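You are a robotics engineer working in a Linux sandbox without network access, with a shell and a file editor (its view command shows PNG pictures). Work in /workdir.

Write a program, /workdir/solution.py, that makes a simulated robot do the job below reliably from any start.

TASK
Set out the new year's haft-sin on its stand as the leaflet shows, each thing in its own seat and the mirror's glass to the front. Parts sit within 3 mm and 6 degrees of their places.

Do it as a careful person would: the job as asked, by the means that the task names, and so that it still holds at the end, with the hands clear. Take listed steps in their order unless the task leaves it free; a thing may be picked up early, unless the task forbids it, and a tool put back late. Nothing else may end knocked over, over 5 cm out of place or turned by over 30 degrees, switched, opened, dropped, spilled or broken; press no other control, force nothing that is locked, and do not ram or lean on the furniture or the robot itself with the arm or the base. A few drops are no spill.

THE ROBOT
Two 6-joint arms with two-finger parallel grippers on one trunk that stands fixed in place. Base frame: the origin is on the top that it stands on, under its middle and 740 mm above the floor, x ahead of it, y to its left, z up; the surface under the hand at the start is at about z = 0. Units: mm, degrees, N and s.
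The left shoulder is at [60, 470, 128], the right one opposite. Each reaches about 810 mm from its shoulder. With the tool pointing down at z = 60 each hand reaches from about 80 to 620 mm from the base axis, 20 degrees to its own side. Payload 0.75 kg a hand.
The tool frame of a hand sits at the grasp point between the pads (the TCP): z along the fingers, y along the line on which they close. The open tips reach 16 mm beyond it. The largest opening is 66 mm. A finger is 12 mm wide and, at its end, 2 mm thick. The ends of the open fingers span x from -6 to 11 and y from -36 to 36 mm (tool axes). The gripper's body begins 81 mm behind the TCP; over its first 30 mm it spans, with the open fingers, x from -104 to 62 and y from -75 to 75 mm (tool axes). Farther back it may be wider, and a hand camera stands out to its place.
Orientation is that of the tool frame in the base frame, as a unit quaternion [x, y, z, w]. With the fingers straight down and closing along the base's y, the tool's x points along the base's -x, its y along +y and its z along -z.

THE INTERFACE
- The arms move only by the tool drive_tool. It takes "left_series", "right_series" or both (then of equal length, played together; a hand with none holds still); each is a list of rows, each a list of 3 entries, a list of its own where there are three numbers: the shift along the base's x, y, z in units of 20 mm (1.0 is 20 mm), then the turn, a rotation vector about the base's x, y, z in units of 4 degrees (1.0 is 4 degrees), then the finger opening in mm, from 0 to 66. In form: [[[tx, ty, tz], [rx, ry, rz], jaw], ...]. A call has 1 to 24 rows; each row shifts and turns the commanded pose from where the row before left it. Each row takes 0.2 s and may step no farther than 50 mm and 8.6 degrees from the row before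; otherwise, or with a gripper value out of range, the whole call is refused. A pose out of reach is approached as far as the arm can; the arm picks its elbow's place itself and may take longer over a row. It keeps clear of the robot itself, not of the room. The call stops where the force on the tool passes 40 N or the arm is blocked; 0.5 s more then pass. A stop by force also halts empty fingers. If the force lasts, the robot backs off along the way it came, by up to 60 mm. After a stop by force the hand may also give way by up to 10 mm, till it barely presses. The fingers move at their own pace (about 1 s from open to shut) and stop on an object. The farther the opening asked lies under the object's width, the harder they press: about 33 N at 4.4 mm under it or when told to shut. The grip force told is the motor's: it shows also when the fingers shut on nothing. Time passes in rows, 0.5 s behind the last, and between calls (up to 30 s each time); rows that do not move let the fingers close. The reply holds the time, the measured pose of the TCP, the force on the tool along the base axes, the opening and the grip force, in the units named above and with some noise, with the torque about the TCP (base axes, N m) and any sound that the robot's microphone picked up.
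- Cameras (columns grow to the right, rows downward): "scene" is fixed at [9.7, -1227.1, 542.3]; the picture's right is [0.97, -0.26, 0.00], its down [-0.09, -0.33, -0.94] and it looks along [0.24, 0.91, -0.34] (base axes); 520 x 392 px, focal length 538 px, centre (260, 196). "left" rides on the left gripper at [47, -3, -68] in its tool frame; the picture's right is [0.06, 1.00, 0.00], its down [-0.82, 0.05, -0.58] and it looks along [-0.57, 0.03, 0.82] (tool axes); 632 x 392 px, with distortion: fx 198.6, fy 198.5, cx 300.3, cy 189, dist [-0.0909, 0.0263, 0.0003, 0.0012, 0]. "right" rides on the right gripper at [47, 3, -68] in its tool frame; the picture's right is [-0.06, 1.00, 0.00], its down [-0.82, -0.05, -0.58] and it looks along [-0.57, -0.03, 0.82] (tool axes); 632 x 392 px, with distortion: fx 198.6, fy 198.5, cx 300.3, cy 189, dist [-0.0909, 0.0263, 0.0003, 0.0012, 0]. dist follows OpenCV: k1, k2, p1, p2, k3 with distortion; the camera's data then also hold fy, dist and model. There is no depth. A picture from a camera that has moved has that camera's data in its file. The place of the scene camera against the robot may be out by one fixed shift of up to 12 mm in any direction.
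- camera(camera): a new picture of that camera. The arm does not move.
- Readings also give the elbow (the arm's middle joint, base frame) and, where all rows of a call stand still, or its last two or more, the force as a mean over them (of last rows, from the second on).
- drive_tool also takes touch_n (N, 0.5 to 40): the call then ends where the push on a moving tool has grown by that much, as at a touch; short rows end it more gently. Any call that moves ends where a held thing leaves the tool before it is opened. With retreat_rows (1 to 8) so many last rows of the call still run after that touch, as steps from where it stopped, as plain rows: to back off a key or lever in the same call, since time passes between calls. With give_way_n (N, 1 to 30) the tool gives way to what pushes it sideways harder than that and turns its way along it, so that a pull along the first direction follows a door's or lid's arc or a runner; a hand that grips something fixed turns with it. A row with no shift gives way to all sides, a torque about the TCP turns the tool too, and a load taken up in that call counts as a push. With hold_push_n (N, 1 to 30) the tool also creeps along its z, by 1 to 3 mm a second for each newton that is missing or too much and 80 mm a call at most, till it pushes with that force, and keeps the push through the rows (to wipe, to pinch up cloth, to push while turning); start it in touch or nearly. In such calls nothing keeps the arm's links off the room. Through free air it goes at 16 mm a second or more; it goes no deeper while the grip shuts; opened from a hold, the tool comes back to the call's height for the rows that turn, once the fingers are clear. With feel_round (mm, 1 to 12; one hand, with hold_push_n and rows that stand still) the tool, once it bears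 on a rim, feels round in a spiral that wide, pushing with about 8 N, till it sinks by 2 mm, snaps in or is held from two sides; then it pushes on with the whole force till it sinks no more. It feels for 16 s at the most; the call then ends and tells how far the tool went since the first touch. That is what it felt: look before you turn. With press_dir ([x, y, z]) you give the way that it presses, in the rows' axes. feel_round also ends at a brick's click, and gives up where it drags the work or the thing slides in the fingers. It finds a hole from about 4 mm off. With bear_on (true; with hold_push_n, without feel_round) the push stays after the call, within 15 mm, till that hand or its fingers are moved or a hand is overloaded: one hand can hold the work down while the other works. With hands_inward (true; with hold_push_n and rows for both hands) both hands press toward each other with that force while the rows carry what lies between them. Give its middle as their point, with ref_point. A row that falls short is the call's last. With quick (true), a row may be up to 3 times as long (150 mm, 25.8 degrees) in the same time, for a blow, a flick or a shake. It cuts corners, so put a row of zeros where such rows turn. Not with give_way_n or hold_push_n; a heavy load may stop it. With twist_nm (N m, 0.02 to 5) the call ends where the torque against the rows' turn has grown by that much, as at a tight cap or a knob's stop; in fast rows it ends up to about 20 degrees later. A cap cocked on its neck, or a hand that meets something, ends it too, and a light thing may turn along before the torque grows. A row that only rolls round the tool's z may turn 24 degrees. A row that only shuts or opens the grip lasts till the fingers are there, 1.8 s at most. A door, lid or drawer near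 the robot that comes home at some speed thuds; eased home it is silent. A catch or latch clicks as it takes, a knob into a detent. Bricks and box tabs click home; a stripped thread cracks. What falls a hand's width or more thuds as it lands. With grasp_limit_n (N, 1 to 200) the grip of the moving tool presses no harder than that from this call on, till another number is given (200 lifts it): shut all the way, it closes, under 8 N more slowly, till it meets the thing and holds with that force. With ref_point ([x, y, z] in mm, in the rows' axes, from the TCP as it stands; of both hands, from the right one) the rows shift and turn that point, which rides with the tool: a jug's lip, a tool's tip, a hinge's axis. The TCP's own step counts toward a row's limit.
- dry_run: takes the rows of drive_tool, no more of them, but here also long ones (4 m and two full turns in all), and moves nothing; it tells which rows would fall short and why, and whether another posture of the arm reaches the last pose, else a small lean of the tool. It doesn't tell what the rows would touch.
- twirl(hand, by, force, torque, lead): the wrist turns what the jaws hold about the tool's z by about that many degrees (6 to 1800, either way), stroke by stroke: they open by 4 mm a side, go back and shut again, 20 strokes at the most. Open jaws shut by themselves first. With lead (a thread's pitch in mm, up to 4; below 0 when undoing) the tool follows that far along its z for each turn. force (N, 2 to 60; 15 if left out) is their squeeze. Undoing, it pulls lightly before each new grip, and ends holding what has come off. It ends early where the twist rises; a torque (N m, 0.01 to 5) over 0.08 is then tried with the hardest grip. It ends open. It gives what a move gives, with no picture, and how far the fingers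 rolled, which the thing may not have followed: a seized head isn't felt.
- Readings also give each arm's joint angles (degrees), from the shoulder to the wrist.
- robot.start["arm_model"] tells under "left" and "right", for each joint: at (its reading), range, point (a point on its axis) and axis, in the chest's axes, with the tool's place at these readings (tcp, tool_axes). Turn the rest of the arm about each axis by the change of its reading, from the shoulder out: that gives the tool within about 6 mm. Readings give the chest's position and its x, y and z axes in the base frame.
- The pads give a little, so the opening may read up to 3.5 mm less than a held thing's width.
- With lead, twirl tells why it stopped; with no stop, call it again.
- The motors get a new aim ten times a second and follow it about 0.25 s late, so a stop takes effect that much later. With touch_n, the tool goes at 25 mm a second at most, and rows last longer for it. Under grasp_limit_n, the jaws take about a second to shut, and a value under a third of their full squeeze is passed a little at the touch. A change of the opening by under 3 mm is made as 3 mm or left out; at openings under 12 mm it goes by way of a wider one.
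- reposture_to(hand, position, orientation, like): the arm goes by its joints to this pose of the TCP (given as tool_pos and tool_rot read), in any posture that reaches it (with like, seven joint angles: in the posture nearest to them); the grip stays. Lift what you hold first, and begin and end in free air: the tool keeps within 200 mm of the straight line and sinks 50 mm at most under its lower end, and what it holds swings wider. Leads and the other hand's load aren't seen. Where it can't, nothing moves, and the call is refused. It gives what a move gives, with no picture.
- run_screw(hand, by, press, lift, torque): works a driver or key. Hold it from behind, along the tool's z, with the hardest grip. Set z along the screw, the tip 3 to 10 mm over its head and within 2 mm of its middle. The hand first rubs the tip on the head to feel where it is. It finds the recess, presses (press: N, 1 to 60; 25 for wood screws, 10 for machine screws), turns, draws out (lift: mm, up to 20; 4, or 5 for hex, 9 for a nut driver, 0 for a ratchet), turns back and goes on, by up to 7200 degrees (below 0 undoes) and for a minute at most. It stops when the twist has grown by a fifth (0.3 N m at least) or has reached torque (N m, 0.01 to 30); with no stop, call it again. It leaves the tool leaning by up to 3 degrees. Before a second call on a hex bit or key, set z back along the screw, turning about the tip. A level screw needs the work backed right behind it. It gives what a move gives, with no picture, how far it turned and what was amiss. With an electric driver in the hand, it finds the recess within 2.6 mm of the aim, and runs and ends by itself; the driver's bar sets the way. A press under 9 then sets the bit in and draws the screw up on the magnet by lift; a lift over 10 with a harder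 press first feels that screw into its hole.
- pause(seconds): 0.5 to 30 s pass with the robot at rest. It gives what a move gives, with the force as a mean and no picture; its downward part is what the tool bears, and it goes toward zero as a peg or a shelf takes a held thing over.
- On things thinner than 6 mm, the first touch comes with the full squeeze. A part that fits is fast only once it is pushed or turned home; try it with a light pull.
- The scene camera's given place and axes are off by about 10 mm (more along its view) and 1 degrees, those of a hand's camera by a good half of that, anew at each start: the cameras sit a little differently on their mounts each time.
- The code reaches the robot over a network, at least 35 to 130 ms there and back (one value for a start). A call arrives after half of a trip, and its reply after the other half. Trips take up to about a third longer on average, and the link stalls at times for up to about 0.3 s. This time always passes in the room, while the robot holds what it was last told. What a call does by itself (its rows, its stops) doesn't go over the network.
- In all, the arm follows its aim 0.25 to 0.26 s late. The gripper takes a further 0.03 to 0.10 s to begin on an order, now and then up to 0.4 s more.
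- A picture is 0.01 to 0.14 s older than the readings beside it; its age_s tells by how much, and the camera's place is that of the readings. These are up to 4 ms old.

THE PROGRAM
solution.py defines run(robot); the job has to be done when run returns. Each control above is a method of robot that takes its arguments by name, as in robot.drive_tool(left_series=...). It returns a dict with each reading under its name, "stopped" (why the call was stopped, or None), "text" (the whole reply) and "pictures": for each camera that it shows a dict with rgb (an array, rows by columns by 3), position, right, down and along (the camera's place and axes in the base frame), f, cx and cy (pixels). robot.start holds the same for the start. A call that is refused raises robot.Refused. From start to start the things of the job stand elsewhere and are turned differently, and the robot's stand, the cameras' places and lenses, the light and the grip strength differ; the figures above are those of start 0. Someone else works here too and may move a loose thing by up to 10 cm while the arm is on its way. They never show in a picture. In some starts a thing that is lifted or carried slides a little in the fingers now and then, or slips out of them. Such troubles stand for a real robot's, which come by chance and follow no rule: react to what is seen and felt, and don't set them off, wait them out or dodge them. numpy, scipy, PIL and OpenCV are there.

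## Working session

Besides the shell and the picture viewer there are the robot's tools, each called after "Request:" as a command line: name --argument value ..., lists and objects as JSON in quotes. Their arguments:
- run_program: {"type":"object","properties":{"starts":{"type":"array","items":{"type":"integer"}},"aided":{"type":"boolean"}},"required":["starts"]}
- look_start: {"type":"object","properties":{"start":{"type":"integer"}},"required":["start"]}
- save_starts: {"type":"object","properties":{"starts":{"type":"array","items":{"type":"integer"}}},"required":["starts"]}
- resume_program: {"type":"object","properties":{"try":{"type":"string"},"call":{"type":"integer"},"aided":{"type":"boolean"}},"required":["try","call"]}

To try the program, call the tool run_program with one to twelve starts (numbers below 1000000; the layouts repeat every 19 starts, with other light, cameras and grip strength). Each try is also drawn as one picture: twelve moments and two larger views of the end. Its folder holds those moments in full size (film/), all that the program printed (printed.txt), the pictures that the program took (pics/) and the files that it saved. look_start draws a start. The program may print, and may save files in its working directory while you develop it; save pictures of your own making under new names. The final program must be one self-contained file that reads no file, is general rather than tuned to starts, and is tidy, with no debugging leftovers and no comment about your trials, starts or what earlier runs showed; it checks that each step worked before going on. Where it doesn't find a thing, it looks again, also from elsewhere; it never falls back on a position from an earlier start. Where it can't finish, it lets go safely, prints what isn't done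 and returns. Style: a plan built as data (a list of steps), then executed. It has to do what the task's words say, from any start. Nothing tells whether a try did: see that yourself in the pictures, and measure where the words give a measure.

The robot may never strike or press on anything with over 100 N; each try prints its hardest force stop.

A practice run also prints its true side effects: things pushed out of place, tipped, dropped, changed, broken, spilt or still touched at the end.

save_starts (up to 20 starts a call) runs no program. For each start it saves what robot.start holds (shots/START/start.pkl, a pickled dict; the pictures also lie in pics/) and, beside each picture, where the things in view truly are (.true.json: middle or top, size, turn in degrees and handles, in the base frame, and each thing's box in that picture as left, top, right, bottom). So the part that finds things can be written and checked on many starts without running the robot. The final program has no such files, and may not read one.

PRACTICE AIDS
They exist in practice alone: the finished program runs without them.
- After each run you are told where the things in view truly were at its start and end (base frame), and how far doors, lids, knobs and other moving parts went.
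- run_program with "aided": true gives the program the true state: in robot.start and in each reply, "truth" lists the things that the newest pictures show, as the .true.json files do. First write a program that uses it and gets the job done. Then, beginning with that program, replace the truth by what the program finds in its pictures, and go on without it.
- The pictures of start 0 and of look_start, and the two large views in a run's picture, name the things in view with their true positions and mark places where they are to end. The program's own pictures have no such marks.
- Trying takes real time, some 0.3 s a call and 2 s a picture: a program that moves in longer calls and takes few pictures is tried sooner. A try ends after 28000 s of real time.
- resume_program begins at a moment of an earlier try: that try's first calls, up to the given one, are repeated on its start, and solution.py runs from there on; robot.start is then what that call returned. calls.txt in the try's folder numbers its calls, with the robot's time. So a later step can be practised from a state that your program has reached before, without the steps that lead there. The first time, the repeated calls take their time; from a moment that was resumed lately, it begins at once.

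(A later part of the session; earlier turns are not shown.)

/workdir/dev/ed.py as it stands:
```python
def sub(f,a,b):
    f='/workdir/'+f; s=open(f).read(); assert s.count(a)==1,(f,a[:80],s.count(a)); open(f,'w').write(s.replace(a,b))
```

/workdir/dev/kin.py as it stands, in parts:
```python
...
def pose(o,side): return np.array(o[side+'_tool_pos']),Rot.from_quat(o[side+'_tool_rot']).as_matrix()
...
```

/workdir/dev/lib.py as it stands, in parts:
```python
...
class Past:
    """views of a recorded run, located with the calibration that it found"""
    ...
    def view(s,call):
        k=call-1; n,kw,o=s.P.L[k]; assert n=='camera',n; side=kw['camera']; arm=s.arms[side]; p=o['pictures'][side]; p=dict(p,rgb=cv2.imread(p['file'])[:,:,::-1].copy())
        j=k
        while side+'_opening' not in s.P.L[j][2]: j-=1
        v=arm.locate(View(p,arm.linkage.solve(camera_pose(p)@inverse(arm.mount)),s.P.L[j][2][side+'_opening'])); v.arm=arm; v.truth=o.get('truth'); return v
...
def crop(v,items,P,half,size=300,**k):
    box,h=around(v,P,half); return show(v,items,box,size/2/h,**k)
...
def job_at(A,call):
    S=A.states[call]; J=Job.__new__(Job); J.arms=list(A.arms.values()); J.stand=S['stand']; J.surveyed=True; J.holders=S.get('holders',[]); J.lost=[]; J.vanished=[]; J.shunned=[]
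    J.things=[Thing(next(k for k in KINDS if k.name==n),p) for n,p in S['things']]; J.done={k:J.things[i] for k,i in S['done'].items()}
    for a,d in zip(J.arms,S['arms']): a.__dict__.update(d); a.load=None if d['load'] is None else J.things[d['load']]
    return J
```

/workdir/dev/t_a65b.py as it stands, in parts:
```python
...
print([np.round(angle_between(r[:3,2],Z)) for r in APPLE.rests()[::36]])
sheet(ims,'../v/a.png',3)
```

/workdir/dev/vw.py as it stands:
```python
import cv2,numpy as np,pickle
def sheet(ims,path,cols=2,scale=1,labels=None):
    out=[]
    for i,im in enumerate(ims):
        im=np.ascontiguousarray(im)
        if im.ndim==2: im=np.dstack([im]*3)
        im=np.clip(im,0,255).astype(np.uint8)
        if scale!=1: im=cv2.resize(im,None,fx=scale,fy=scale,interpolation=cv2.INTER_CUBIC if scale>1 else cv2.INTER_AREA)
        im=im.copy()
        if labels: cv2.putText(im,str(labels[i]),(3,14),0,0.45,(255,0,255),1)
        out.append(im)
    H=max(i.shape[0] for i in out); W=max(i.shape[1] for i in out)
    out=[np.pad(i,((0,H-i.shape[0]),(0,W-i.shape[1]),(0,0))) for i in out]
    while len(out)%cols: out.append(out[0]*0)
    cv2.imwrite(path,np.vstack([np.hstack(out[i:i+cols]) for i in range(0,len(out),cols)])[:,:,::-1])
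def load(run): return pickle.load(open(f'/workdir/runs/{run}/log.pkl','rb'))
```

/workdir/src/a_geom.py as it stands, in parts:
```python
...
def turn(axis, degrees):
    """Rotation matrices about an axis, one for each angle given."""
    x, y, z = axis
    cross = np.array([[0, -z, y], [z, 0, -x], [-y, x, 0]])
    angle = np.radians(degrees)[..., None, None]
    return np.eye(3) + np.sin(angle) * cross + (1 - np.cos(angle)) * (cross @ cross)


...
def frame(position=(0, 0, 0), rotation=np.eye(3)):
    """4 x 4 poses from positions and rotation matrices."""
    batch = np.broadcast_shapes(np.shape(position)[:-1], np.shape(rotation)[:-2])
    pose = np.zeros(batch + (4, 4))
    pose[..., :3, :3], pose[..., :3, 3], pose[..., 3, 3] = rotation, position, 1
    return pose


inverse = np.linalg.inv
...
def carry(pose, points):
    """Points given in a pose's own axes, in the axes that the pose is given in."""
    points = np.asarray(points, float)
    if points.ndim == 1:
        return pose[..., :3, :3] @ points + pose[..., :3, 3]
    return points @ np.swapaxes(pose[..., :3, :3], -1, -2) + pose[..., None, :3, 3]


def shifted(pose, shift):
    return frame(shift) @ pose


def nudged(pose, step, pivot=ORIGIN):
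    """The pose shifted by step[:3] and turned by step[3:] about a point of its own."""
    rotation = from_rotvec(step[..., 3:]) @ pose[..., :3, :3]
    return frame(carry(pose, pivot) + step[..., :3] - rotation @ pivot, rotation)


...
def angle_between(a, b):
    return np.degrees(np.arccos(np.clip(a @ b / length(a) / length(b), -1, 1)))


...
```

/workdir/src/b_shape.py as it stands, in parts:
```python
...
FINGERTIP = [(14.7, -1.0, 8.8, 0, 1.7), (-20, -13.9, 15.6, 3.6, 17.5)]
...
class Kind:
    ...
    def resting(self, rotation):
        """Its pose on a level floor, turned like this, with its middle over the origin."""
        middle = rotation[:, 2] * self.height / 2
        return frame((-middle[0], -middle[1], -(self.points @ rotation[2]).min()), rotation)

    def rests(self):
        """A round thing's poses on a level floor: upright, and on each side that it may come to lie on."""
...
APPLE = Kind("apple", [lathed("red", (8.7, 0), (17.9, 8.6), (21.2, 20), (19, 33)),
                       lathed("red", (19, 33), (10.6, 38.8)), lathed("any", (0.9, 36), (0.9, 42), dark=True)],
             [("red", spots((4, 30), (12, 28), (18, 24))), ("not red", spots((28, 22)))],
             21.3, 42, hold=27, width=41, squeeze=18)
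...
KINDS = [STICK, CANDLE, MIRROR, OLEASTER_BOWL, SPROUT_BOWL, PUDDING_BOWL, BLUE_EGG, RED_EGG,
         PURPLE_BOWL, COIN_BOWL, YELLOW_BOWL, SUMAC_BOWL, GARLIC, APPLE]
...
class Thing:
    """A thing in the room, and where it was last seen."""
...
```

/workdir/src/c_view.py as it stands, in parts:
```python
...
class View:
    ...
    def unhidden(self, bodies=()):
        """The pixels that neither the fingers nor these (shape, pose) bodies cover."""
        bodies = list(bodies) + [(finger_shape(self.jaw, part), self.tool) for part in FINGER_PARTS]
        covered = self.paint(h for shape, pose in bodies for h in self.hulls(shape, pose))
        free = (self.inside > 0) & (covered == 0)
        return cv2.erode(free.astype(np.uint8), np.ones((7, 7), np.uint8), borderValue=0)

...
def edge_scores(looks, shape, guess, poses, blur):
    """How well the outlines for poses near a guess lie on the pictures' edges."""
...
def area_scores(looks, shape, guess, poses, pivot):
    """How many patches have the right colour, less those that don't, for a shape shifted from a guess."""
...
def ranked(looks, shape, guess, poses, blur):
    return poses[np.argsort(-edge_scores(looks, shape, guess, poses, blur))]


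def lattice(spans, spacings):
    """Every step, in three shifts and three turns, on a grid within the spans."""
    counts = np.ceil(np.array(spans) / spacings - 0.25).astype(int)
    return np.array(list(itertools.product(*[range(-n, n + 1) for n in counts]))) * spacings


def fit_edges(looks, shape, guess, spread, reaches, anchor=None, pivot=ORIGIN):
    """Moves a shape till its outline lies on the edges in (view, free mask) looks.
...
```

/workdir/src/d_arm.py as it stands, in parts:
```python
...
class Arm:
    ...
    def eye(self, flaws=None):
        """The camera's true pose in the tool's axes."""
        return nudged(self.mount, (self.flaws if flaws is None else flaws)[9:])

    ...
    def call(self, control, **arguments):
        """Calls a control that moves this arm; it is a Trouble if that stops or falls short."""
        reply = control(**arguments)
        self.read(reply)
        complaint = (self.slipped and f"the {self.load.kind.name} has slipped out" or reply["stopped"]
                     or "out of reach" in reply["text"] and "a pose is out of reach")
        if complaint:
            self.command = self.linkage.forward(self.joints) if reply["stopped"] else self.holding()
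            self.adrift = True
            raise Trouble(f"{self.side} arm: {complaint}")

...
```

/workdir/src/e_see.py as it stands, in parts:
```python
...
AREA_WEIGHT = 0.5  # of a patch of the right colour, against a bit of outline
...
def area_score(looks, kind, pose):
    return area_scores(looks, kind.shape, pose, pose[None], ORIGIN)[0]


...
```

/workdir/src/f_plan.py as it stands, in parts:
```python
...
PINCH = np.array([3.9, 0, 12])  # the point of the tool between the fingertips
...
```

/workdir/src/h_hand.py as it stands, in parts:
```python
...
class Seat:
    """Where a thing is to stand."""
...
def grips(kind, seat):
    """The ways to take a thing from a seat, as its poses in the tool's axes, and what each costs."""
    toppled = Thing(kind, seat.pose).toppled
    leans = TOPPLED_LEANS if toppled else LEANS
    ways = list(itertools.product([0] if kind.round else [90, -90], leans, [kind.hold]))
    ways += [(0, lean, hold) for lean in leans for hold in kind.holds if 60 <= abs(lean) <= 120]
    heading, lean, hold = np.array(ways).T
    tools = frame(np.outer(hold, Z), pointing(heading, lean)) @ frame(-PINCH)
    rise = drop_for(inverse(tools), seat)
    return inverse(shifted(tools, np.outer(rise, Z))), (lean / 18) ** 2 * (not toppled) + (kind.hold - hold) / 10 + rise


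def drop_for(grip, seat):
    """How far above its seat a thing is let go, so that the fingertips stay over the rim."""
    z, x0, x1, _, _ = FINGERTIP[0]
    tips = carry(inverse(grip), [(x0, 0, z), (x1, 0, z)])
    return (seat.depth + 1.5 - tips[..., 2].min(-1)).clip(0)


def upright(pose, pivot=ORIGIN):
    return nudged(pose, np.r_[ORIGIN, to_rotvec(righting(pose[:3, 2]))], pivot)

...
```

View /workdir/v/b.png

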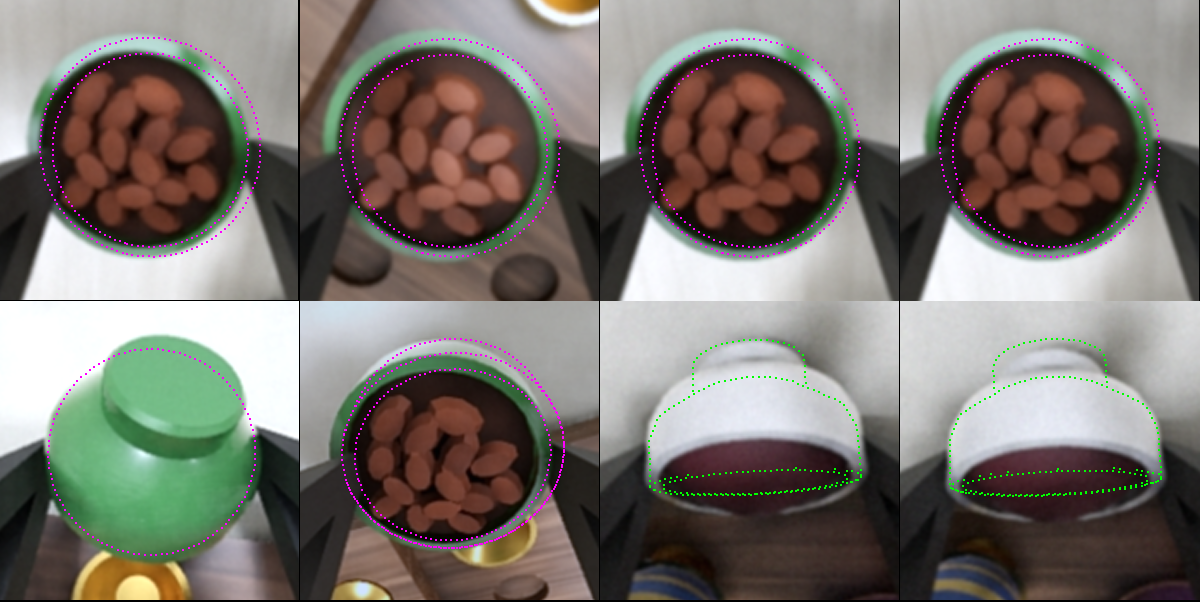

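```bash
cd /workdir; grep -n "def surest" -A3 src/c_view.py; grep -l "hunt apple\|hunt garlic" runs/*/dbg.txt | while read f; do echo $f $(grep -c "hunt apple" $f) $(grep -c "hunt garlic" $f) $(grep "hunt apple\|hunt garlic" $f | sed 's/.* t//' | sort -u | tr '\n' ' '); done; timeout 500 python dev/t_hunt.py apple 036_start59 036_start65 2>&1 | cut -c1-160
```

```text
198:def surest(fit, freer):
199-    """A fit, unless one that was left more freedom is clearly better."""
200-    return freer if freer.merit > fit.merit + 0.1 * fit.hits + 3 else fit
201-
runs/028_start13/dbg.txt 0 1 0
runs/031_start24/dbg.txt 0 1 0
runs/031_start35/dbg.txt 7 0 0
runs/031_start37/dbg.txt 0 24 1001/2021 hunt garlic 0 0.75 6 -2.80 [244.81 4.52 38.5 ] [ 0. -0. 1.] 1001/2021 hunt garlic 28 0.86 79 -26.42 [ 302.06 -141.84 39.78] [ 0.51 -0.55 -0.67] 1001/2021 hunt garlic 29 0.92 77 -23.25 [ 302.03 -141.76 39.9 ] [ 0.5 -0.54 -0.67] 1004/2044 hunt garlic 31 0.36 30 28.79 [ 305.3 -114.84 48.48] [-0.61 -0.73 0.31] 1004/2044 hunt garlic 32 0.50 44 21.65 [ 305.39 -107.5 42.29] [-0.5 0.8 0.34] 1004/2044 hunt garlic 35 0.50 35 36.26 [302.11 -99.05 43.04] [-0.61 -0.32 -0.73] 1009/2076 hunt garlic 31 0.36 30 28.79 [ 305.3 -114.84 48.48] [-0.61 -0.73 0.31] 1009/2076 hunt garlic 35 0.54 39 37.35 [310.83 -98.1 35.5 ] [-0. 0. 1.] 1009/2076 hunt garlic 45 0.39 33 58.90 [ 301.84 -117.16 44.53] [ 0.65 -0.69 0.31] 812/1613 hunt garlic 0 0.47 49 -44.40 [ 372.69 -229.38 22.56] [0. 0. 1.] 815/1629 hunt garlic 0 0.47 49 -44.40 [ 372.69 -229.38 22.56] [0. 0. 1.] 819/1649 hunt garlic 0 0.47 49 -44.40 [ 372.69 -229.38 22.56] [0. 0. 1.] 821/1657 hunt garlic 0 0.47 49 -44.40 [ 372.69 -229.38 22.56] [0. 0. 1.] 823/1666 hunt garlic -4 0.75 15 -19.60 [330.72 -44.65 28.1 ] [-0. -0. 1.] 823/1666 hunt garlic 0 0.47 49 -44.40 [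 372.69 -229.38 22.56] [0. 0. 1.] 900/1815 hunt garlic -10 0.61 37 -49.51 [ 288.17 -666.2 19.13] [-0. -0. 1.] 900/1815 hunt garlic 7 0.52 11 -1.40 [ 223.07 -623.91 24.47] [ 0.59 -0.77 -0.24] 904/1827 hunt garlic -14 0.62 45 -63.06 [ 324.46 -669. 16.82] [-0.31 0.64 -0.71] 904/1827 hunt garlic -29 0.42 15 -68.00 [ 225.04 -602.94 18.91] [ 0.87 -0.42 -0.24] 906/1840 hunt garlic -10 0.46 34 -48.48 [ 329.29 -685.71 19.37] [-0. 0. 1.] 906/1840 hunt garlic -39 0.51 42 -110.80 [ 273.16 -665.83 22.19] [-0.01 0. 1. ] 906/1840 hunt garlic 1 0.70 16 -9.16 [ 155.16 -617.08 28.01] [ 0.12 -0.53 0.84] 984/1986 hunt garlic 113 0.64 41 173.77 [ 375.57 -229.01 26.88] [-0. 0. 1.] 986/1991 hunt garlic 141 0.53 40 226.27 [ 376.13 -229.31 27.26] [0. 0. 1.]
runs/034_start46/dbg.txt 0 1 0
runs/036_start59/dbg.txt 3 111 0 74
runs/036_start60/dbg.txt 0 1 0
runs/036_start65/dbg.txt 18 0 74
start59 1132 apple WRONG 2.2s err 7 tilt 40/74 head 132 | 64 0.70 40 59.95 d7 | 64 0.69 40 59.35 d7
start59 1134 apple WRONG 1.7s err 1 tilt 159/74 head 10 | 139 0.92 60 172.60 d1
start59 1136 apple good 1.8s err 1 tilt 75/74 head -60 | 161 0.92 77 193.34 d1
start65 668 apple good 2.4s err 4 tilt 74/74 head 111 | 85 0.77 49 80.06 d8 | 89 0.89 57 79.86 d4
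start65 671 apple good 4.8s err 4 tilt 73/74 head 111 | 147 0.81 74 167.24 d4 | 129 0.58 53 158.25 d4 | 129 0.58 53 158.25 d4
start65 674 apple good 3.1s err 5 tilt 74/74 head 111 | 175 0.88 89 210.44 d5 | 68 0.26 26 111.32 d4
start65 676 apple good 2.8s err 5 tilt 74/74 head 111 | 217 0.90 104 264.73 d5 | 82 0.21 28 136.14 d5
start65 680 apple WRONG 3.9s err 3 tilt 99/74 head 106 | 139 0.79 62 165.57 d3 | 129 0.53 50 168.33 d3 | 129 0.53 50 168.33 d3
start65 683 apple WRONG 3.0s err 4 tilt 0/74 head 51 | 149 0.57 56 199.95 d4 | 149 0.58 57 199.38 d4
start65 685 apple good 1.8s err 5 tilt 74/74 head 111 | 194 0.89 96 232.58 d5
Counter({'good': 6, 'WRONG': 4})
```

```bash
cd /workdir; for d in runs/0{28,29,30,31,32,34,36}_*; do echo "$(basename $d): $(grep -o 'the .* has slipped' $d/printed.txt | sed 's/the //; s/ has slipped//' | tr '\n' ',') | $(tail -1 $d/printed.txt | cut -c1-70)"; done; cat dev/x_slip.py; cat dev/x_regrip.py; cat dev/build.py
```

```text
028_start12: coin bowl, | The haft-sin is set out.
028_start13:  | The haft-sin is set out.
028_start14:  | The haft-sin is set out.
028_start15: yellow bowl, | The haft-sin is set out.
029_start13:  | 
030_start16:  | Not done: left candlestick, right candlestick, left candle, right cand
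030_start17:  | Not done: right candle, mirror
030_start18:  | Not done: right candlestick, right candle, mirror
030_start5:  | The haft-sin is set out.
031_start24: yellow bowl,yellow bowl,garlic, | The haft-sin is set out.
031_start35:  | Not done: right candlestick, right candle, apple
031_start36:  | The haft-sin is set out.
031_start37:  | Not done: left candle, sumac bowl, garlic
032_start35:  | The haft-sin is set out.
032_start38:  | The haft-sin is set out.
032_start39:  | The haft-sin is set out.
032_start54: blue egg, | Not done: oleaster bowl, blue egg, coin bowl, garlic
034_start40: blue egg, | The haft-sin is set out.
034_start41:  | Not done: sumac bowl
034_start42:  | The haft-sin is set out.
034_start44: oleaster bowl, | The haft-sin is set out.
034_start46:  | The haft-sin is set out.
034_start47: oleaster bowl, | Not done: oleaster bowl, sprout bowl, pudding bowl, blue egg, red egg,
036_start59: apple, | Not done: pudding bowl, garlic
036_start60: garlic, | The haft-sin is set out.
036_start61: pudding bowl,pudding bowl, | The haft-sin is set out.
036_start63:  | The haft-sin is set out.
036_start65: candlestick,apple, | The haft-sin is set out.
036_start66:  | The haft-sin is set out.
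# lets things fall out of the hand at a random row after the grip
_call=Arm.call; SL=dict(rows=None,done=set())
def call(self,control,**kw):
    key=self.side+'_series'; th=self.load
    if 'rng' not in SL: SL['rng']=np.random.default_rng(int(abs(self.robot.start['left_tool_pos'][0])*10))
    rng=SL['rng']
    if th and key in kw and th not in SL['done'] and th.kind is not MIRROR:
        if SL['rows'] is None:
            if rng.random()>.45: SL['done'].add(th); return _call(self,control,**kw)
            SL['rows']=int(rng.integers(10,36))
        rows=kw[key]
        if len(rows)>=SL['rows']:
            k=SL['rows']; SL['rows']=None; SL['done'].add(th); z=[0,0,0]
            rows=rows[:k]; w=min(th.kind.width+9,66)
            self.robot.drive_tool(**{key:rows[:-2]+[[a,b,w] for a,b,_ in rows[-2:]]})
            self.robot.drive_tool(**{key:[[z,z,w]]*2})
            r=self.robot.drive_tool(**{key:[[z,z,0]]*3}); self.read(r); self.robot.camera(camera='scene')
            note('TROUBLE','FORCED',th.kind.name,k,self.tool[:3,3],self.opening,truth(th.kind,th.pose))
            self.command=self.holding(); self.adrift=True
            raise Trouble('forced slip')
        SL['rows']-=len(rows)
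    _call(self,control,**kw)
Arm.call=call
def run(robot):
    J=resumed(robot,'032_start54',555)
    for name in ('garlic','apple','apple','garlic','garlic','apple','garlic'):
        J.done.pop(name,None); J.perform(STEPS[name])
    J.finish()
import glob,sys,re
src=''.join(open(f).read() for f in sorted(glob.glob('/workdir/src/[a-z]_*.py')))
if sys.argv[1]=='final':
    src=''.join(l for l in src.splitlines(True) if not l.rstrip().endswith('#D'))
else:
    src+='\n\n'+open('/workdir/dev/rec.py').read()+open('/workdir/dev/resume.py').read()
    if sys.argv[1]!='dev': src+='\n\n'+open(sys.argv[1]).read()
    src+='\n\nrun=recorded(run)\n'
open('/workdir/solution.py','w').write(src); compile(src,'solution.py','exec'); print(len(src.splitlines()),'lines')
```

```bash
cd /workdir; cat dev/resume.py dev/rec.py; for d in runs/0{28,31,32,34,36}_*; do grep -B3 "has slipped" $d/dbg.txt | grep "shut\|slipped\|route\|aim\|load" | awk -v d=$(basename $d) '{print d, $0}' | cut -c1-150; done | head -70
```

```text
def resumed(robot,run,call):
    """the job as it stood at a picture of an earlier try"""
    f=open(f'/workdir/runs/{run}/state.pkl','rb')
    while True:
        k,S=pickle.load(f)
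        if k==call: break
    f=open(f'/workdir/runs/{run}/log.pkl','rb'); start=pickle.load(f); L=[pickle.load(f) for _ in range(call)]
    J=Job.__new__(Job); J.arms=[]; Rec.job=J
    J.stand=S['stand']; J.surveyed=True; J.holders=S['holders']; J.lost=[]; J.vanished=[]; J.shunned=[]
    J.things=[Thing(next(k for k in KINDS if k.name==n),p) for n,p in S['things']]; J.done={k:J.things[i] for k,i in S['done'].items()}
    for t,h in zip(J.things,S['homes']): t.home=h
    for side,d in zip(('left','right'),S['arms']):
        a=Arm.__new__(Arm); a.robot,a.side=robot,side; m=start['arm_model'][side]
        a.linkage=Linkage(np.add(start['chest position'],m['point'][1]),np.sign(m['axis'][0][2])); a.sag=np.zeros(6); a.jaw=OPEN; a.clamped=0; a.load=None; first=True
        for n,kw,o in L:
            if n=='pause' and first: a.read(o); q0=a.joints
            if n=='camera' and kw['camera']==side and first: a.mount=inverse(a.linkage.forward(q0))@camera_pose(o['pictures'][side]); first=False
            if n=='reposture_to' and kw['hand']==side: a.command=frame(kw['position'],Rotation.from_quat(kw['orientation']).as_matrix())
            if n=='drive_tool' and side+'_series' in kw:
                for t,r,a.jaw in kw[side+'_series']: a.command=nudged(a.command,np.r_[np.array(t)*20,np.array(r)*4])
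                if o['stopped']: a.read(o); a.command=a.linkage.forward(a.joints)
        a.__dict__.update(d); a.load=None if d['load'] is None else J.things[d['load']]; J.arms.append(a)
    return J
import pickle,traceback,time
np.set_printoptions(precision=2,suppress=True,linewidth=200)
class Rec:
    now=0; calls=0; truth=None
    def __init__(s,r):
        s._r=r; s.start=r.start; s.Refused=r.Refused; s.f=open('log.pkl','wb'); pickle.dump(r.start,s.f); Rec.truth=r.start.get('truth')
    def __getattr__(s,name):
        def call(**kw):
            o=getattr(s._r,name)(**kw); Rec.now=o.get('t',Rec.now); Rec.calls+=1; Rec.last=o
            if 'truth' in o: Rec.truth=o['truth']
            e=dict(o); e['pictures']={k:{a:b for a,b in p.items() if a!='rgb'} for k,p in o.get('pictures',{}).items()}
            pickle.dump((name,kw,e),s.f); s.f.flush(); return o
        return call
def note(*a):
    with open('dbg.txt','a') as f: print('%d/%.0f'%(Rec.calls,Rec.now),*[('%.2f'%x if isinstance(x,(float,np.floating)) else x) for x in a],file=f)
def recorded(run):
    def wrapped(robot):
        try: run(Rec(robot))
        except Exception: note(traceback.format_exc()); raise
        note('end cpu',time.process_time())
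    return wrapped
def truth(kind,pose):
    T=Rec.truth
    if isinstance(T,dict): T=T.get('things')
    if not T: return ''
    key={'red egg':'red wooden','blue egg':'blue wooden','candle':'red candle'}.get(kind.name,kind.name)
    c=[t for t in T if key in t['name'] and 'holder' not in t['name']]
    if not c: return 'T-'
    t=min(c,key=lambda t:length(np.array(t['centre'][:2])-pose[:2,3]))
    return 'T %g,%g,%g t%g'%(*t['centre'][:2],t['foot_top_z'][0],t['tilt'])
def dump(arm):
    J=Rec.job
    with open('state.pkl','ab') as f: pickle.dump((Rec.calls,dict(stand=J.stand,holders=J.holders,homes=[t.home for t in J.things],things=[(t.kind.name,t.pose) for t in J.things],done={k:J.things.index(t) for k,t in getattr(J,'done',{}).items() if t in J.things},arms=[dict(joints=a.joints,opening=a.opening,flaws=a.flaws,correction=a.correction,adrift=a.adrift,sag=a.sag,grip=a.grip,first_grip=a.first_grip,load=J.things.index(a.load) if a.load else None) for a in J.arms])),f)
028_start12 483/844   load 0.97 262 193/192 [ 0.13  0.11  0.01  0.01 -0.    0.02] [ 2.44  0.11 12.21] T 529,239,40 t0
028_start12 483/844   route left 4.84 [23.42 20.84] [530. 245.  79.] [530. 245. 255.] [264. -24. 255.] [264. -24.  87.]
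028_start12 484/848 TROUBLE left arm: the coin bowl has slipped out
028_start15 423/744   load 0.93 290 242/240 [ 0.13  0.06 -0.26  0.16 -0.11 -0.08] [ 3.15  0.06 12.5 ] T 227,290,44 t0
028_start15 423/744   route left 3.76 [38.07 20.73] [230. 287.  84.] [230. 287. 106.] [263.  45. 106.] [263.  45.  87.]
028_start15 424/747 TROUBLE left arm: the yellow bowl has slipped out
031_start24 532/976   shut 53.30 23.60
031_start24 533/979 TROUBLE left arm: the yellow bowl has slipped out
031_start24 676/1255   shut 53.30 23.80
031_start24 677/1258 TROUBLE left arm: the yellow bowl has slipped out
031_start24 736/1362   shut 37.40 16.00
031_start24 737/1364 TROUBLE right arm: the garlic has slipped out
032_start54 329/591   shut 35.90 20.80
032_start54 330/594 TROUBLE right arm: the blue egg has slipped out
034_start40 87/168   shut 35.40 23.20
034_start40 88/170 TROUBLE left arm: the blue egg has slipped out
034_start44 335/652   load 0.70 178 101/106 [-0.28  0.29  0.33 -0.06 -0.46  0.05] [11.5   0.29 22.32] T 360,-157,39 t0
034_start44 335/652   route left -1.58 [14.27 20.63] [ 358. -155.   91.] [ 340. -112.  201.] [328. -15. 201.] [328. -15. 100.]
034_start44 336/660 TROUBLE left arm: the oleaster bowl has slipped out
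034_start47 260/469   shut 52.10 23.90
034_start47 261/472 TROUBLE right arm: the oleaster bowl has slipped out
036_start59 1124/2636   shut 40.30 16.60
036_start59 1125/2638 TROUBLE left arm: the apple has slipped out
036_start60 514/938   shut 36.90 17.10
036_start60 515/939 TROUBLE right arm: the garlic has slipped out
036_start61 335/605   shut 56.20 26.10
036_start61 336/608 TROUBLE right arm: the pudding bowl has slipped out
036_start61 394/748   load 0.94 239 169/169 [ 0.26  0.3  -0.47 -0.06  0.29 -0.03] [2.71 0.3  8.52] T 108,-84,38 t0
036_start61 394/748   route left 1.00 [23.72 11.85] [114. -86.  73.] [114. -86. 139.] [340. 132. 139.] [340. 132.  84.]
036_start61 395/751 TROUBLE left arm: the pudding bowl has slipped out
036_start65 133/257   shut 20.50 20.80
036_start65 134/259 TROUBLE right arm: the candlestick has slipped out
036_start65 660/1371   load 0.93 108 81/82 [-0.32 -0.07  0.21  0.2  -0.02  0.01] [ 4.44 -0.07 12.1 ] T 168,149,37 t0
036_start65 660/1371   route left 8.09 [33.32 24.09] [169. 147.  79.] [169. 147. 123.] [264.  47. 123.] [264.  47. 113.]
036_start65 661/1373 TROUBLE left arm: the apple has slipped out
```

```bash
cd /workdir/dev; cat > t_a65c.py <<'EOF'
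from lib import *
import time
for run,calls,ax,C in (('036_start65',(668,671,680,683),(-.34,.9,.28),(158,155)),('036_start59',(1132,1134,1136),(.48,-.83,.27),(320,288))):
  A=Past(run)
  for call in calls:
    v=A.view(call); J=job_at(A,call); J.things=[t for t in J.things if t.kind is not APPLE]; t=Thing(APPLE,frame((*C,0))); kind=APPLE
    looks=[J.unhidden(v,t)]; place=np.array([*C,3.])
    shape, pivot, reach = kind.shape, Z * kind.height / 2, kind.height / 3 + 12
    G=[]; t0=time.time()
    for rest in shifted(np.array(kind.rests()), place):
        near = nudged(rest, lattice([reach, reach, 0, 0, 0, 0], 4))
        areas = area_scores(looks, shape, rest, near, pivot)
        rough = near[areas.argmax()]
        near = nudged(rough, lattice([5, 5, 3, 0, 0, 0], [1.7, 1.7, 3, 1, 1, 1]))
        e=[edge_scores(looks, shape, rough, near, b) for b in (1.6,1.0)]
        G.append((angle_between(rest[:3,2],np.array(ax)),angle_between(rest[:3,2],Z),e[0].max(),e[1].max(),areas.max()))
    G=np.array(G); print(run,call,'%.1fs'%(time.time()-t0))
    for name,s in (('old',G[:,2]+.5*G[:,4]),('edge1.6',G[:,2]),('edge1',G[:,3]),('e1+.15a',G[:,3]+.15*G[:,4])):
        o=np.argsort(-s); print('   ',name,'rank of true',int(np.argmax(G[o,0]<10)),'top',' '.join('%d/%d:%.0f'%(*G[k,:2],s[k]) for k in o[:6]))
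EOF
python t_a65c.py
```

```text
036_start65 668 1.2s
    old rank of true 4 top 41/39:65 46/39:65 34/39:64 33/39:64 1/72:64 10/72:63
    edge1.6 rank of true 4 top 33/39:25 41/39:25 46/39:25 34/39:25 1/72:24 37/39:23
    edge1 rank of true 6 top 46/39:30 41/39:29 34/39:29 10/72:28 33/39:28 52/39:28
    e1+.15a rank of true 6 top 46/39:42 41/39:41 34/39:41 10/72:40 52/39:40 33/39:40
036_start65 671 1.8s
    old rank of true 2 top 73/0:113 29/96:110 1/72:110 24/96:110 24/96:109 22/96:109
    edge1.6 rank of true 2 top 73/0:35 24/96:31 1/72:31 22/96:30 113/39:30 24/96:30
    edge1 rank of true 2 top 73/0:39 24/96:38 1/72:36 22/96:36 30/96:35 24/96:34
    e1+.15a rank of true 2 top 73/0:63 24/96:61 1/72:60 22/96:59 30/96:58 24/96:58
036_start65 680 1.6s
    old rank of true 2 top 73/0:111 24/96:110 1/72:110 22/96:109 29/96:109 24/96:109
    edge1.6 rank of true 2 top 73/0:33 24/96:31 1/72:31 24/96:30 22/96:30 169/96:30
    edge1 rank of true 2 top 73/0:39 24/96:36 1/72:36 22/96:35 24/96:35 45/96:35
    e1+.15a rank of true 2 top 73/0:62 24/96:59 1/72:59 22/96:59 24/96:59 45/96:58
036_start65 683 1.7s
    old rank of true 1 top 73/0:132 1/72:131 111/96:130 123/160:130 121/160:129 118/160:129
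    edge1.6 rank of true 1 top 73/0:36 1/72:34 33/39:33 34/39:33 111/96:32 34/39:32
    edge1 rank of true 1 top 73/0:41 1/72:39 33/39:38 34/39:38 111/96:37 125/160:36
    e1+.15a rank of true 1 top 73/0:70 1/72:68 33/39:66 111/96:66 34/39:66 125/160:66
036_start59 1132 1.1s
    old rank of true 65 top 105/39:55 100/39:54 109/39:53 111/39:52 95/39:52 113/39:52
    edge1.6 rank of true 79 top 105/39:25 100/39:25 109/39:24 90/39:23 111/39:23 95/39:23
    edge1 rank of true 28 top 105/39:29 100/39:29 95/39:28 109/39:28 111/39:27 90/39:27
    e1+.15a rank of true 29 top 105/39:38 100/39:37 109/39:37 95/39:37 111/39:36 90/39:36
036_start59 1134 1.6s
    old rank of true 39 top 74/0:120 110/96:119 113/39:119 101/96:117 120/96:117 109/39:116
    edge1.6 rank of true 14 top 74/0:37 113/39:36 109/39:34 111/39:33 110/96:33 105/39:33
    edge1 rank of true 8 top 113/39:41 111/39:41 74/0:41 109/39:39 114/39:38 101/96:38
    e1+.15a rank of true 8 top 113/39:66 111/39:66 74/0:65 109/39:64 101/96:64 110/96:63
036_start59 1136 1.7s
    old rank of true 7 top 101/96:131 74/0:130 110/96:130 109/39:130 113/39:130 114/39:129
    edge1.6 rank of true 10 top 109/39:37 113/39:36 114/39:36 74/0:36 111/39:36 105/39:35
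    edge1 rank of true 5 top 111/39:42 109/39:42 113/39:42 113/39:41 114/39:41 2/72:40
    e1+.15a rank of true 3 top 111/39:70 109/39:70 113/39:70 2/72:69 113/39:69 114/39:68
```

```bash
cd /workdir/dev; cat > t_a65d.py <<'EOF'
from lib import *
import time
ims=[]
for run,calls,ax,C in (('036_start65',(668,671,680,683),(-.34,.9,.28),(158,155)),('036_start59',(1129,1132,1134,1136,1140),(.48,-.83,.27),(320,288))):
  A=Past(run)
  for call in calls:
    try: v=A.view(call)
    except AssertionError: continue
    J=job_at(A,call); J.things=[t for t in J.things if t.kind is not APPLE]; t=Thing(APPLE,frame((*C,0))); kind=APPLE
    looks=[J.unhidden(v,t)]; place=np.array([*C,3.])
    shape, pivot, reach = kind.shape, Z * kind.height / 2, kind.height / 3 + 12
    G=[]; t0=time.time(); F=[]
    for rest in shifted(np.array(kind.rests()), place):
        near = nudged(rest, lattice([reach, reach, 0, 0, 0, 0], 4))
        areas = area_scores(looks, shape, rest, near, pivot)
        rough = near[areas.argmax()]
        near = nudged(rough, lattice([5, 5, 3, 0, 0, 0], [1.7, 1.7, 3, 1, 1, 1]))
        e=edge_scores(looks, shape, rough, near, 1.6)
        f=fit_edges(looks,shape,near[e.argmax()],[6,6,3,4,4,6],(3,2,2),pivot=pivot); F.append(f)
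        G.append((angle_between(f.pose[:3,2],np.array(ax)),angle_between(f.pose[:3,2],Z),f.merit,f.share,area_score(looks,kind,f.pose)))
    G=np.array(G); print(run,call,'%.1fs'%(time.time()-t0))
    for name,s in (('merit',G[:,2]),('m+a',G[:,2]+.5*G[:,4])):
        o=np.argsort(-s); print('   ',name,'rank of true',int(np.argmax(G[o,0]<10)),'top',' '.join('%d/%d:%.0f(%.2f)'%(*G[k,:2],s[k],G[k,3]) for k in o[:7]))
    ims.append(crop(v,[(shape,F[o[0]].pose)],carry(F[o[0]].pose,pivot),35,240))
sheet(ims,'../v/a.png',5)
EOF
python t_a65d.py
```

```text
036_start65 668 1.7s
    merit rank of true 0 top 0/73:49(0.89) 3/72:47(0.83) 42/39:45(0.77) 40/39:43(0.73) 45/39:43(0.73) 7/72:41(0.72) 51/39:40(0.64)
    m+a rank of true 0 top 0/73:89(0.89) 3/72:86(0.83) 42/39:85(0.77) 40/39:83(0.73) 45/39:83(0.73) 7/72:82(0.72) 51/39:80(0.64)
036_start65 671 2.2s
    merit rank of true 0 top 0/73:62(0.80) 26/98:57(0.82) 112/157:55(0.92) 26/99:54(0.82) 90/159:54(0.92) 110/159:53(0.89) 89/161:53(0.91)
    m+a rank of true 0 top 0/73:145(0.80) 26/98:140(0.82) 112/157:138(0.92) 90/159:138(0.92) 26/99:138(0.82) 89/159:137(0.92) 89/161:137(0.91)
036_start65 680 2.2s
    merit rank of true 0 top 0/73:59(0.74) 25/97:56(0.77) 25/98:55(0.81) 114/158:54(0.92) 93/160:54(0.91) 113/158:53(0.92) 109/160:53(0.88)
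    m+a rank of true 0 top 0/73:143(0.74) 25/97:138(0.77) 93/160:138(0.91) 114/158:137(0.92) 25/98:137(0.81) 113/158:137(0.92) 118/148:136(0.92)
036_start65 683 2.4s
    merit rank of true 0 top 0/74:70(0.91) 4/72:55(0.67) 21/95:52(0.64) 123/159:52(0.86) 124/160:52(0.88) 135/145:52(0.87) 124/159:52(0.86)
    m+a rank of true 0 top 0/74:169(0.91) 4/72:153(0.67) 123/159:153(0.86) 124/160:153(0.88) 124/159:152(0.86) 124/160:152(0.86) 135/145:152(0.87)
036_start59 1132 1.8s
    merit rank of true 2 top 42/40:38(0.83) 52/39:38(0.77) 0/74:36(1.00) 46/39:36(0.73) 108/40:35(0.75) 105/39:35(0.73) 37/41:34(0.73)
    m+a rank of true 3 top 42/40:69(0.83) 52/39:67(0.77) 46/39:66(0.73) 0/74:66(1.00) 108/40:65(0.75) 76/39:65(0.69) 37/41:64(0.73)
036_start59 1134 2.2s
    merit rank of true 0 top 0/74:61(0.89) 98/159:52(0.92) 36/37:52(0.62) 71/144:52(0.88) 100/158:52(0.92) 96/159:51(0.91) 110/40:51(0.63)
    m+a rank of true 0 top 0/74:147(0.89) 98/159:139(0.92) 100/158:138(0.92) 71/144:138(0.88) 101/159:138(0.92) 96/159:138(0.91) 111/39:137(0.64)
036_start59 1136 2.1s
    merit rank of true 0 top 0/74:65(0.92) 4/74:56(0.82) 94/158:55(0.90) 93/159:55(0.90) 70/144:54(0.90) 71/143:54(0.88) 96/158:54(0.90)
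    m+a rank of true 0 top 0/74:162(0.92) 4/74:153(0.82) 93/159:152(0.90) 94/158:152(0.90) 70/144:151(0.90) 96/158:151(0.90) 71/143:151(0.88)
036_start59 1140 2.2s
    merit rank of true 14 top 135/71:23(0.36) 100/41:23(0.33) 35/71:23(0.46) 129/71:22(0.34) 115/41:22(0.38) 77/72:22(0.27) 75/41:22(0.33)
    m+a rank of true 42 top 96/40:126(0.29) 135/143:123(0.33) 126/142:121(0.40) 92/39:121(0.26) 77/72:121(0.27) 100/39:121(0.25) 140/144:120(0.27)
```

View /workdir/v/a.png

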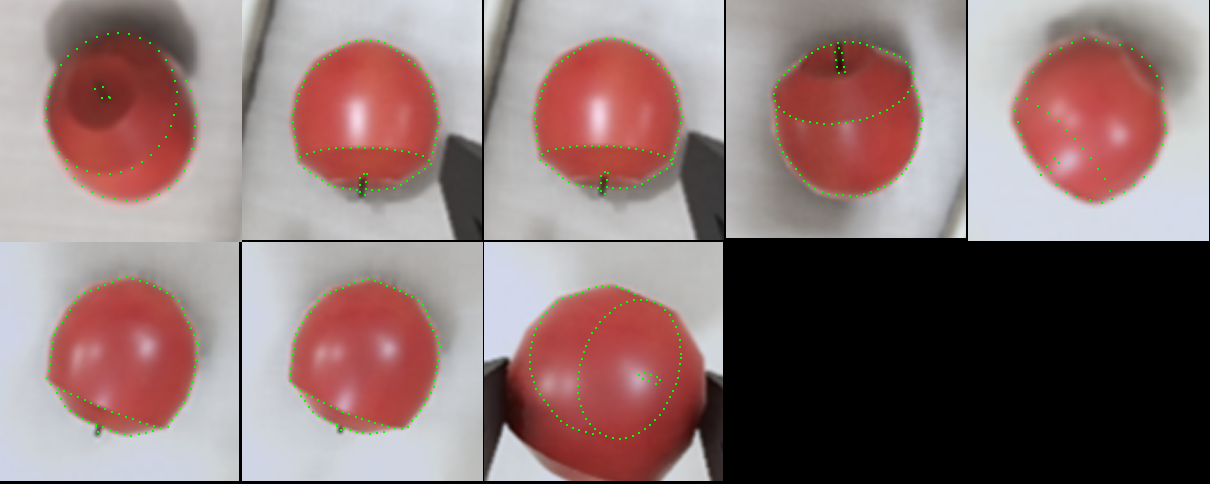

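```bash
cd /workdir; python - <<'EOF'
import sys; sys.path.insert(0,'dev')
from ed import sub
sub('src/e_see.py',"""        areas = area_scores(looks, shape, rest, near, pivot)
        rough = near[areas.argmax()]
        near = nudged(rough, lattice([5, 5, 3, 0, 0, 0], [1.7, 1.7, 3, 1, 1, 1]))
        edges = edge_scores(looks, shape, rough, near, 1.6)
        guesses.append((edges.max() + AREA_WEIGHT * areas.max(), near[edges.argmax()]))
""","""        rough = near[area_scores(looks, shape, rest, near, pivot).argmax()]
        near = nudged(rough, lattice([5, 5, 3, 0, 0, 0], [1.7, 1.7, 3, 1, 1, 1]))
        guess = ranked(looks, shape, rough, near, 1.6)[0]
        fit = fit_edges(looks, shape, guess, [6, 6, 3, 4, 4, 6], (3, 2, 2), pivot=pivot)
        guesses.append((fit.merit + AREA_WEIGHT * area_score(looks, kind, fit.pose), guess))
""")
sub('src/h_hand.py',"""    rise = drop_for(inverse(tools), seat)
    return inverse(shifted(tools, np.outer(rise, Z))), (lean / 18) ** 2 * (not toppled) + (kind.hold - hold) / 10 + rise
""","""    rise = drop_for(inverse(tools), seat)
    grip = inverse(shifted(tools, np.outer(rise, Z)))
    cost = (lean / 18) ** 2 * (not toppled) + (kind.hold - hold) / 10 + rise
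    return grip, np.where(fouls(kind, grip), np.inf, cost)


def fouls(kind, grip):
    \"\"\"For each grip, whether a wider part of the thing comes between the fingers.\"\"\"
    x, y, z = np.moveaxis(carry(grip, kind.points), -1, 0)
    tip, root = np.array(FINGERTIP)
    _, x0, x1, inner, _ = np.moveaxis(tip + (root - tip) * ((z - tip[0]) / (root[0] - tip[0]))[..., None], -1, 0)
    return ((z < tip[0] + 1) & (x > x0 - 1) & (x < x1 + 1) & (abs(y) > kind.width / 2 + inner + 1)).any(-1)
""")
EOF
cat > dev/t_foul.py <<'EOF'
from lib import *
for kind in KINDS:
    for name,pose in (('up',np.eye(4)),('lying',kind.resting(turn(Y,90)))):
        if name=='lying' and not kind.round: continue
        g,c=grips(kind,Seat(pose)); bad=np.isinf(c)
        if bad.any(): print(kind.name,name,len(c),[(round(np.degrees(np.arctan2(x[0,2],-x[2,2]))),round(carry(inverse(x),PINCH)[2])) for x in g[bad]])
EOF
cd dev; python t_foul.py; cd ..; timeout 500 python dev/t_hunt.py apple 036_start59 036_start65 2>&1 | cut -c1-160
```

```text
candlestick lying 38 [(140, 61), (130, 61), (120, 61), (110, 61), (100, 61), (90, 61), (-100, 61), (-110, 61), (-120, 61), (-130, 61), (-140, 61), (120, 24)]
start59 1132 apple WRONG 4.4s err 5 tilt 41/74 head -93 | 69 0.84 46 61.03 d6 | 69 0.82 45 59.64 d5
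start59 1134 apple good 2.5s err 2 tilt 75/74 head -59 | 149 0.90 75 170.99 d2
start59 1136 apple good 2.6s err 1 tilt 75/74 head -60 | 161 0.92 77 193.34 d1
start65 668 apple good 3.9s err 4 tilt 74/74 head 111 | 89 0.91 58 79.86 d4 | 89 0.89 57 79.86 d4
start65 671 apple good 8.2s err 4 tilt 73/74 head 111 | 147 0.81 74 167.24 d4 | 129 0.58 53 158.25 d4 | 129 0.58 53 158.25 d4
start65 674 apple good 6.3s err 5 tilt 74/74 head 111 | 176 0.87 88 210.52 d5 | 68 0.26 26 111.32 d4
start65 676 apple good 5.4s err 5 tilt 74/74 head 111 | 218 0.88 102 265.74 d5 | 82 0.21 28 136.14 d5
start65 680 apple good 8.3s err 4 tilt 73/74 head 111 | 145 0.80 73 167.66 d4 | 129 0.53 50 168.33 d3 | 129 0.53 50 168.33 d3
start65 683 apple good 4.7s err 5 tilt 74/74 head 111 | 168 0.90 88 196.87 d5 | 149 0.58 57 199.38 d4
start65 685 apple good 3.1s err 5 tilt 74/74 head 111 | 194 0.89 96 232.58 d5
Counter({'good': 9, 'WRONG': 1})
```

```bash
cd /workdir; timeout 575 python dev/t_hunt.py . 027_start2 027_start3 027_start7 027_start11 > v/hunt_after.txt 2>&1; tail -1 v/hunt_after.txt; grep -v good v/hunt_after.txt | cut -c1-150; awk '{print $3,$4,$5,$6}' v/hunt_after.txt | grep -o "^[a-z]* .* [0-9.]*s" | awk '{k=$1; t[k]+=$NF; n[k]++} END{for(k in t) print k,n[k],t[k]/n[k]}'
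```

```text
start11 562 red egg good 18.2s err 5 tilt 107/107 head -16 | 194 0.95 161 139.50 d5 | -11 0.09 4 -23.60 d69 | -11 0.09 4 -23.60 d69
start3 399 oleaster bowl none 0.0s err 26 tilt 0/55 head 0
start3 401 oleaster bowl none 2.4s err 53 tilt 0/55 head 0 | 67 0.39 47 69.66 d25
start7 349 pudding bowl WRONG 2.9s err 17 tilt 54/55 head 29 | 58 0.77 37 59.63 d12 | 58 0.60 29 64.41 d17
start7 655 sumac bowl none 1.5s err 43 tilt 0/55 head 0 | 24 0.53 33 0.00 d19
start7 657 sumac bowl none 5.4s err 51 tilt 0/55 head 0 | 74 0.49 67 48.79 d7 | 67 0.43 66 45.19 d21 | 62 0.43 50 47.59 d26
start7 660 sumac bowl none 5.7s err 49 tilt 0/55 head 0 | 15 0.31 29 0.95 d162 | 17 0.49 46 -5.56 d168 | 28 0.34 37 0.00 d155
start7 670 sumac bowl none 1.8s err 26 tilt 0/55 head 0 | 86 0.46 72 55.94 d3
start11 382 pudding bowl WRONG 3.1s err 16 tilt 0/0 head 54 | 42 0.69 66 9.72 d16 | 28 0.70 48 6.10 d18
start11 388 pudding bowl WRONG 4.9s err 21 tilt 0/0 head 56 | 29 0.59 42 3.65 d12 | 36 0.34 49 25.01 d78 | 33 0.68 48 10.68 d21
start11 390 pudding bowl none 4.5s err 51 tilt 0/0 head 0 | 67 0.56 102 -3.56 d11 | 277 0.31 121 464.70 d86
start11 392 pudding bowl WRONG 1.3s err 15 tilt 0/0 head -45 | 36 0.72 52 12.03 d15
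coin 1 5.6
red 5 15.82
yellow 2 6.25
candlestick 12 7.35833
pudding 15 4.18667
candle 8 5.1
sumac 6 3.76667
oleaster 28 5.24643
blue 9 12.3667
```

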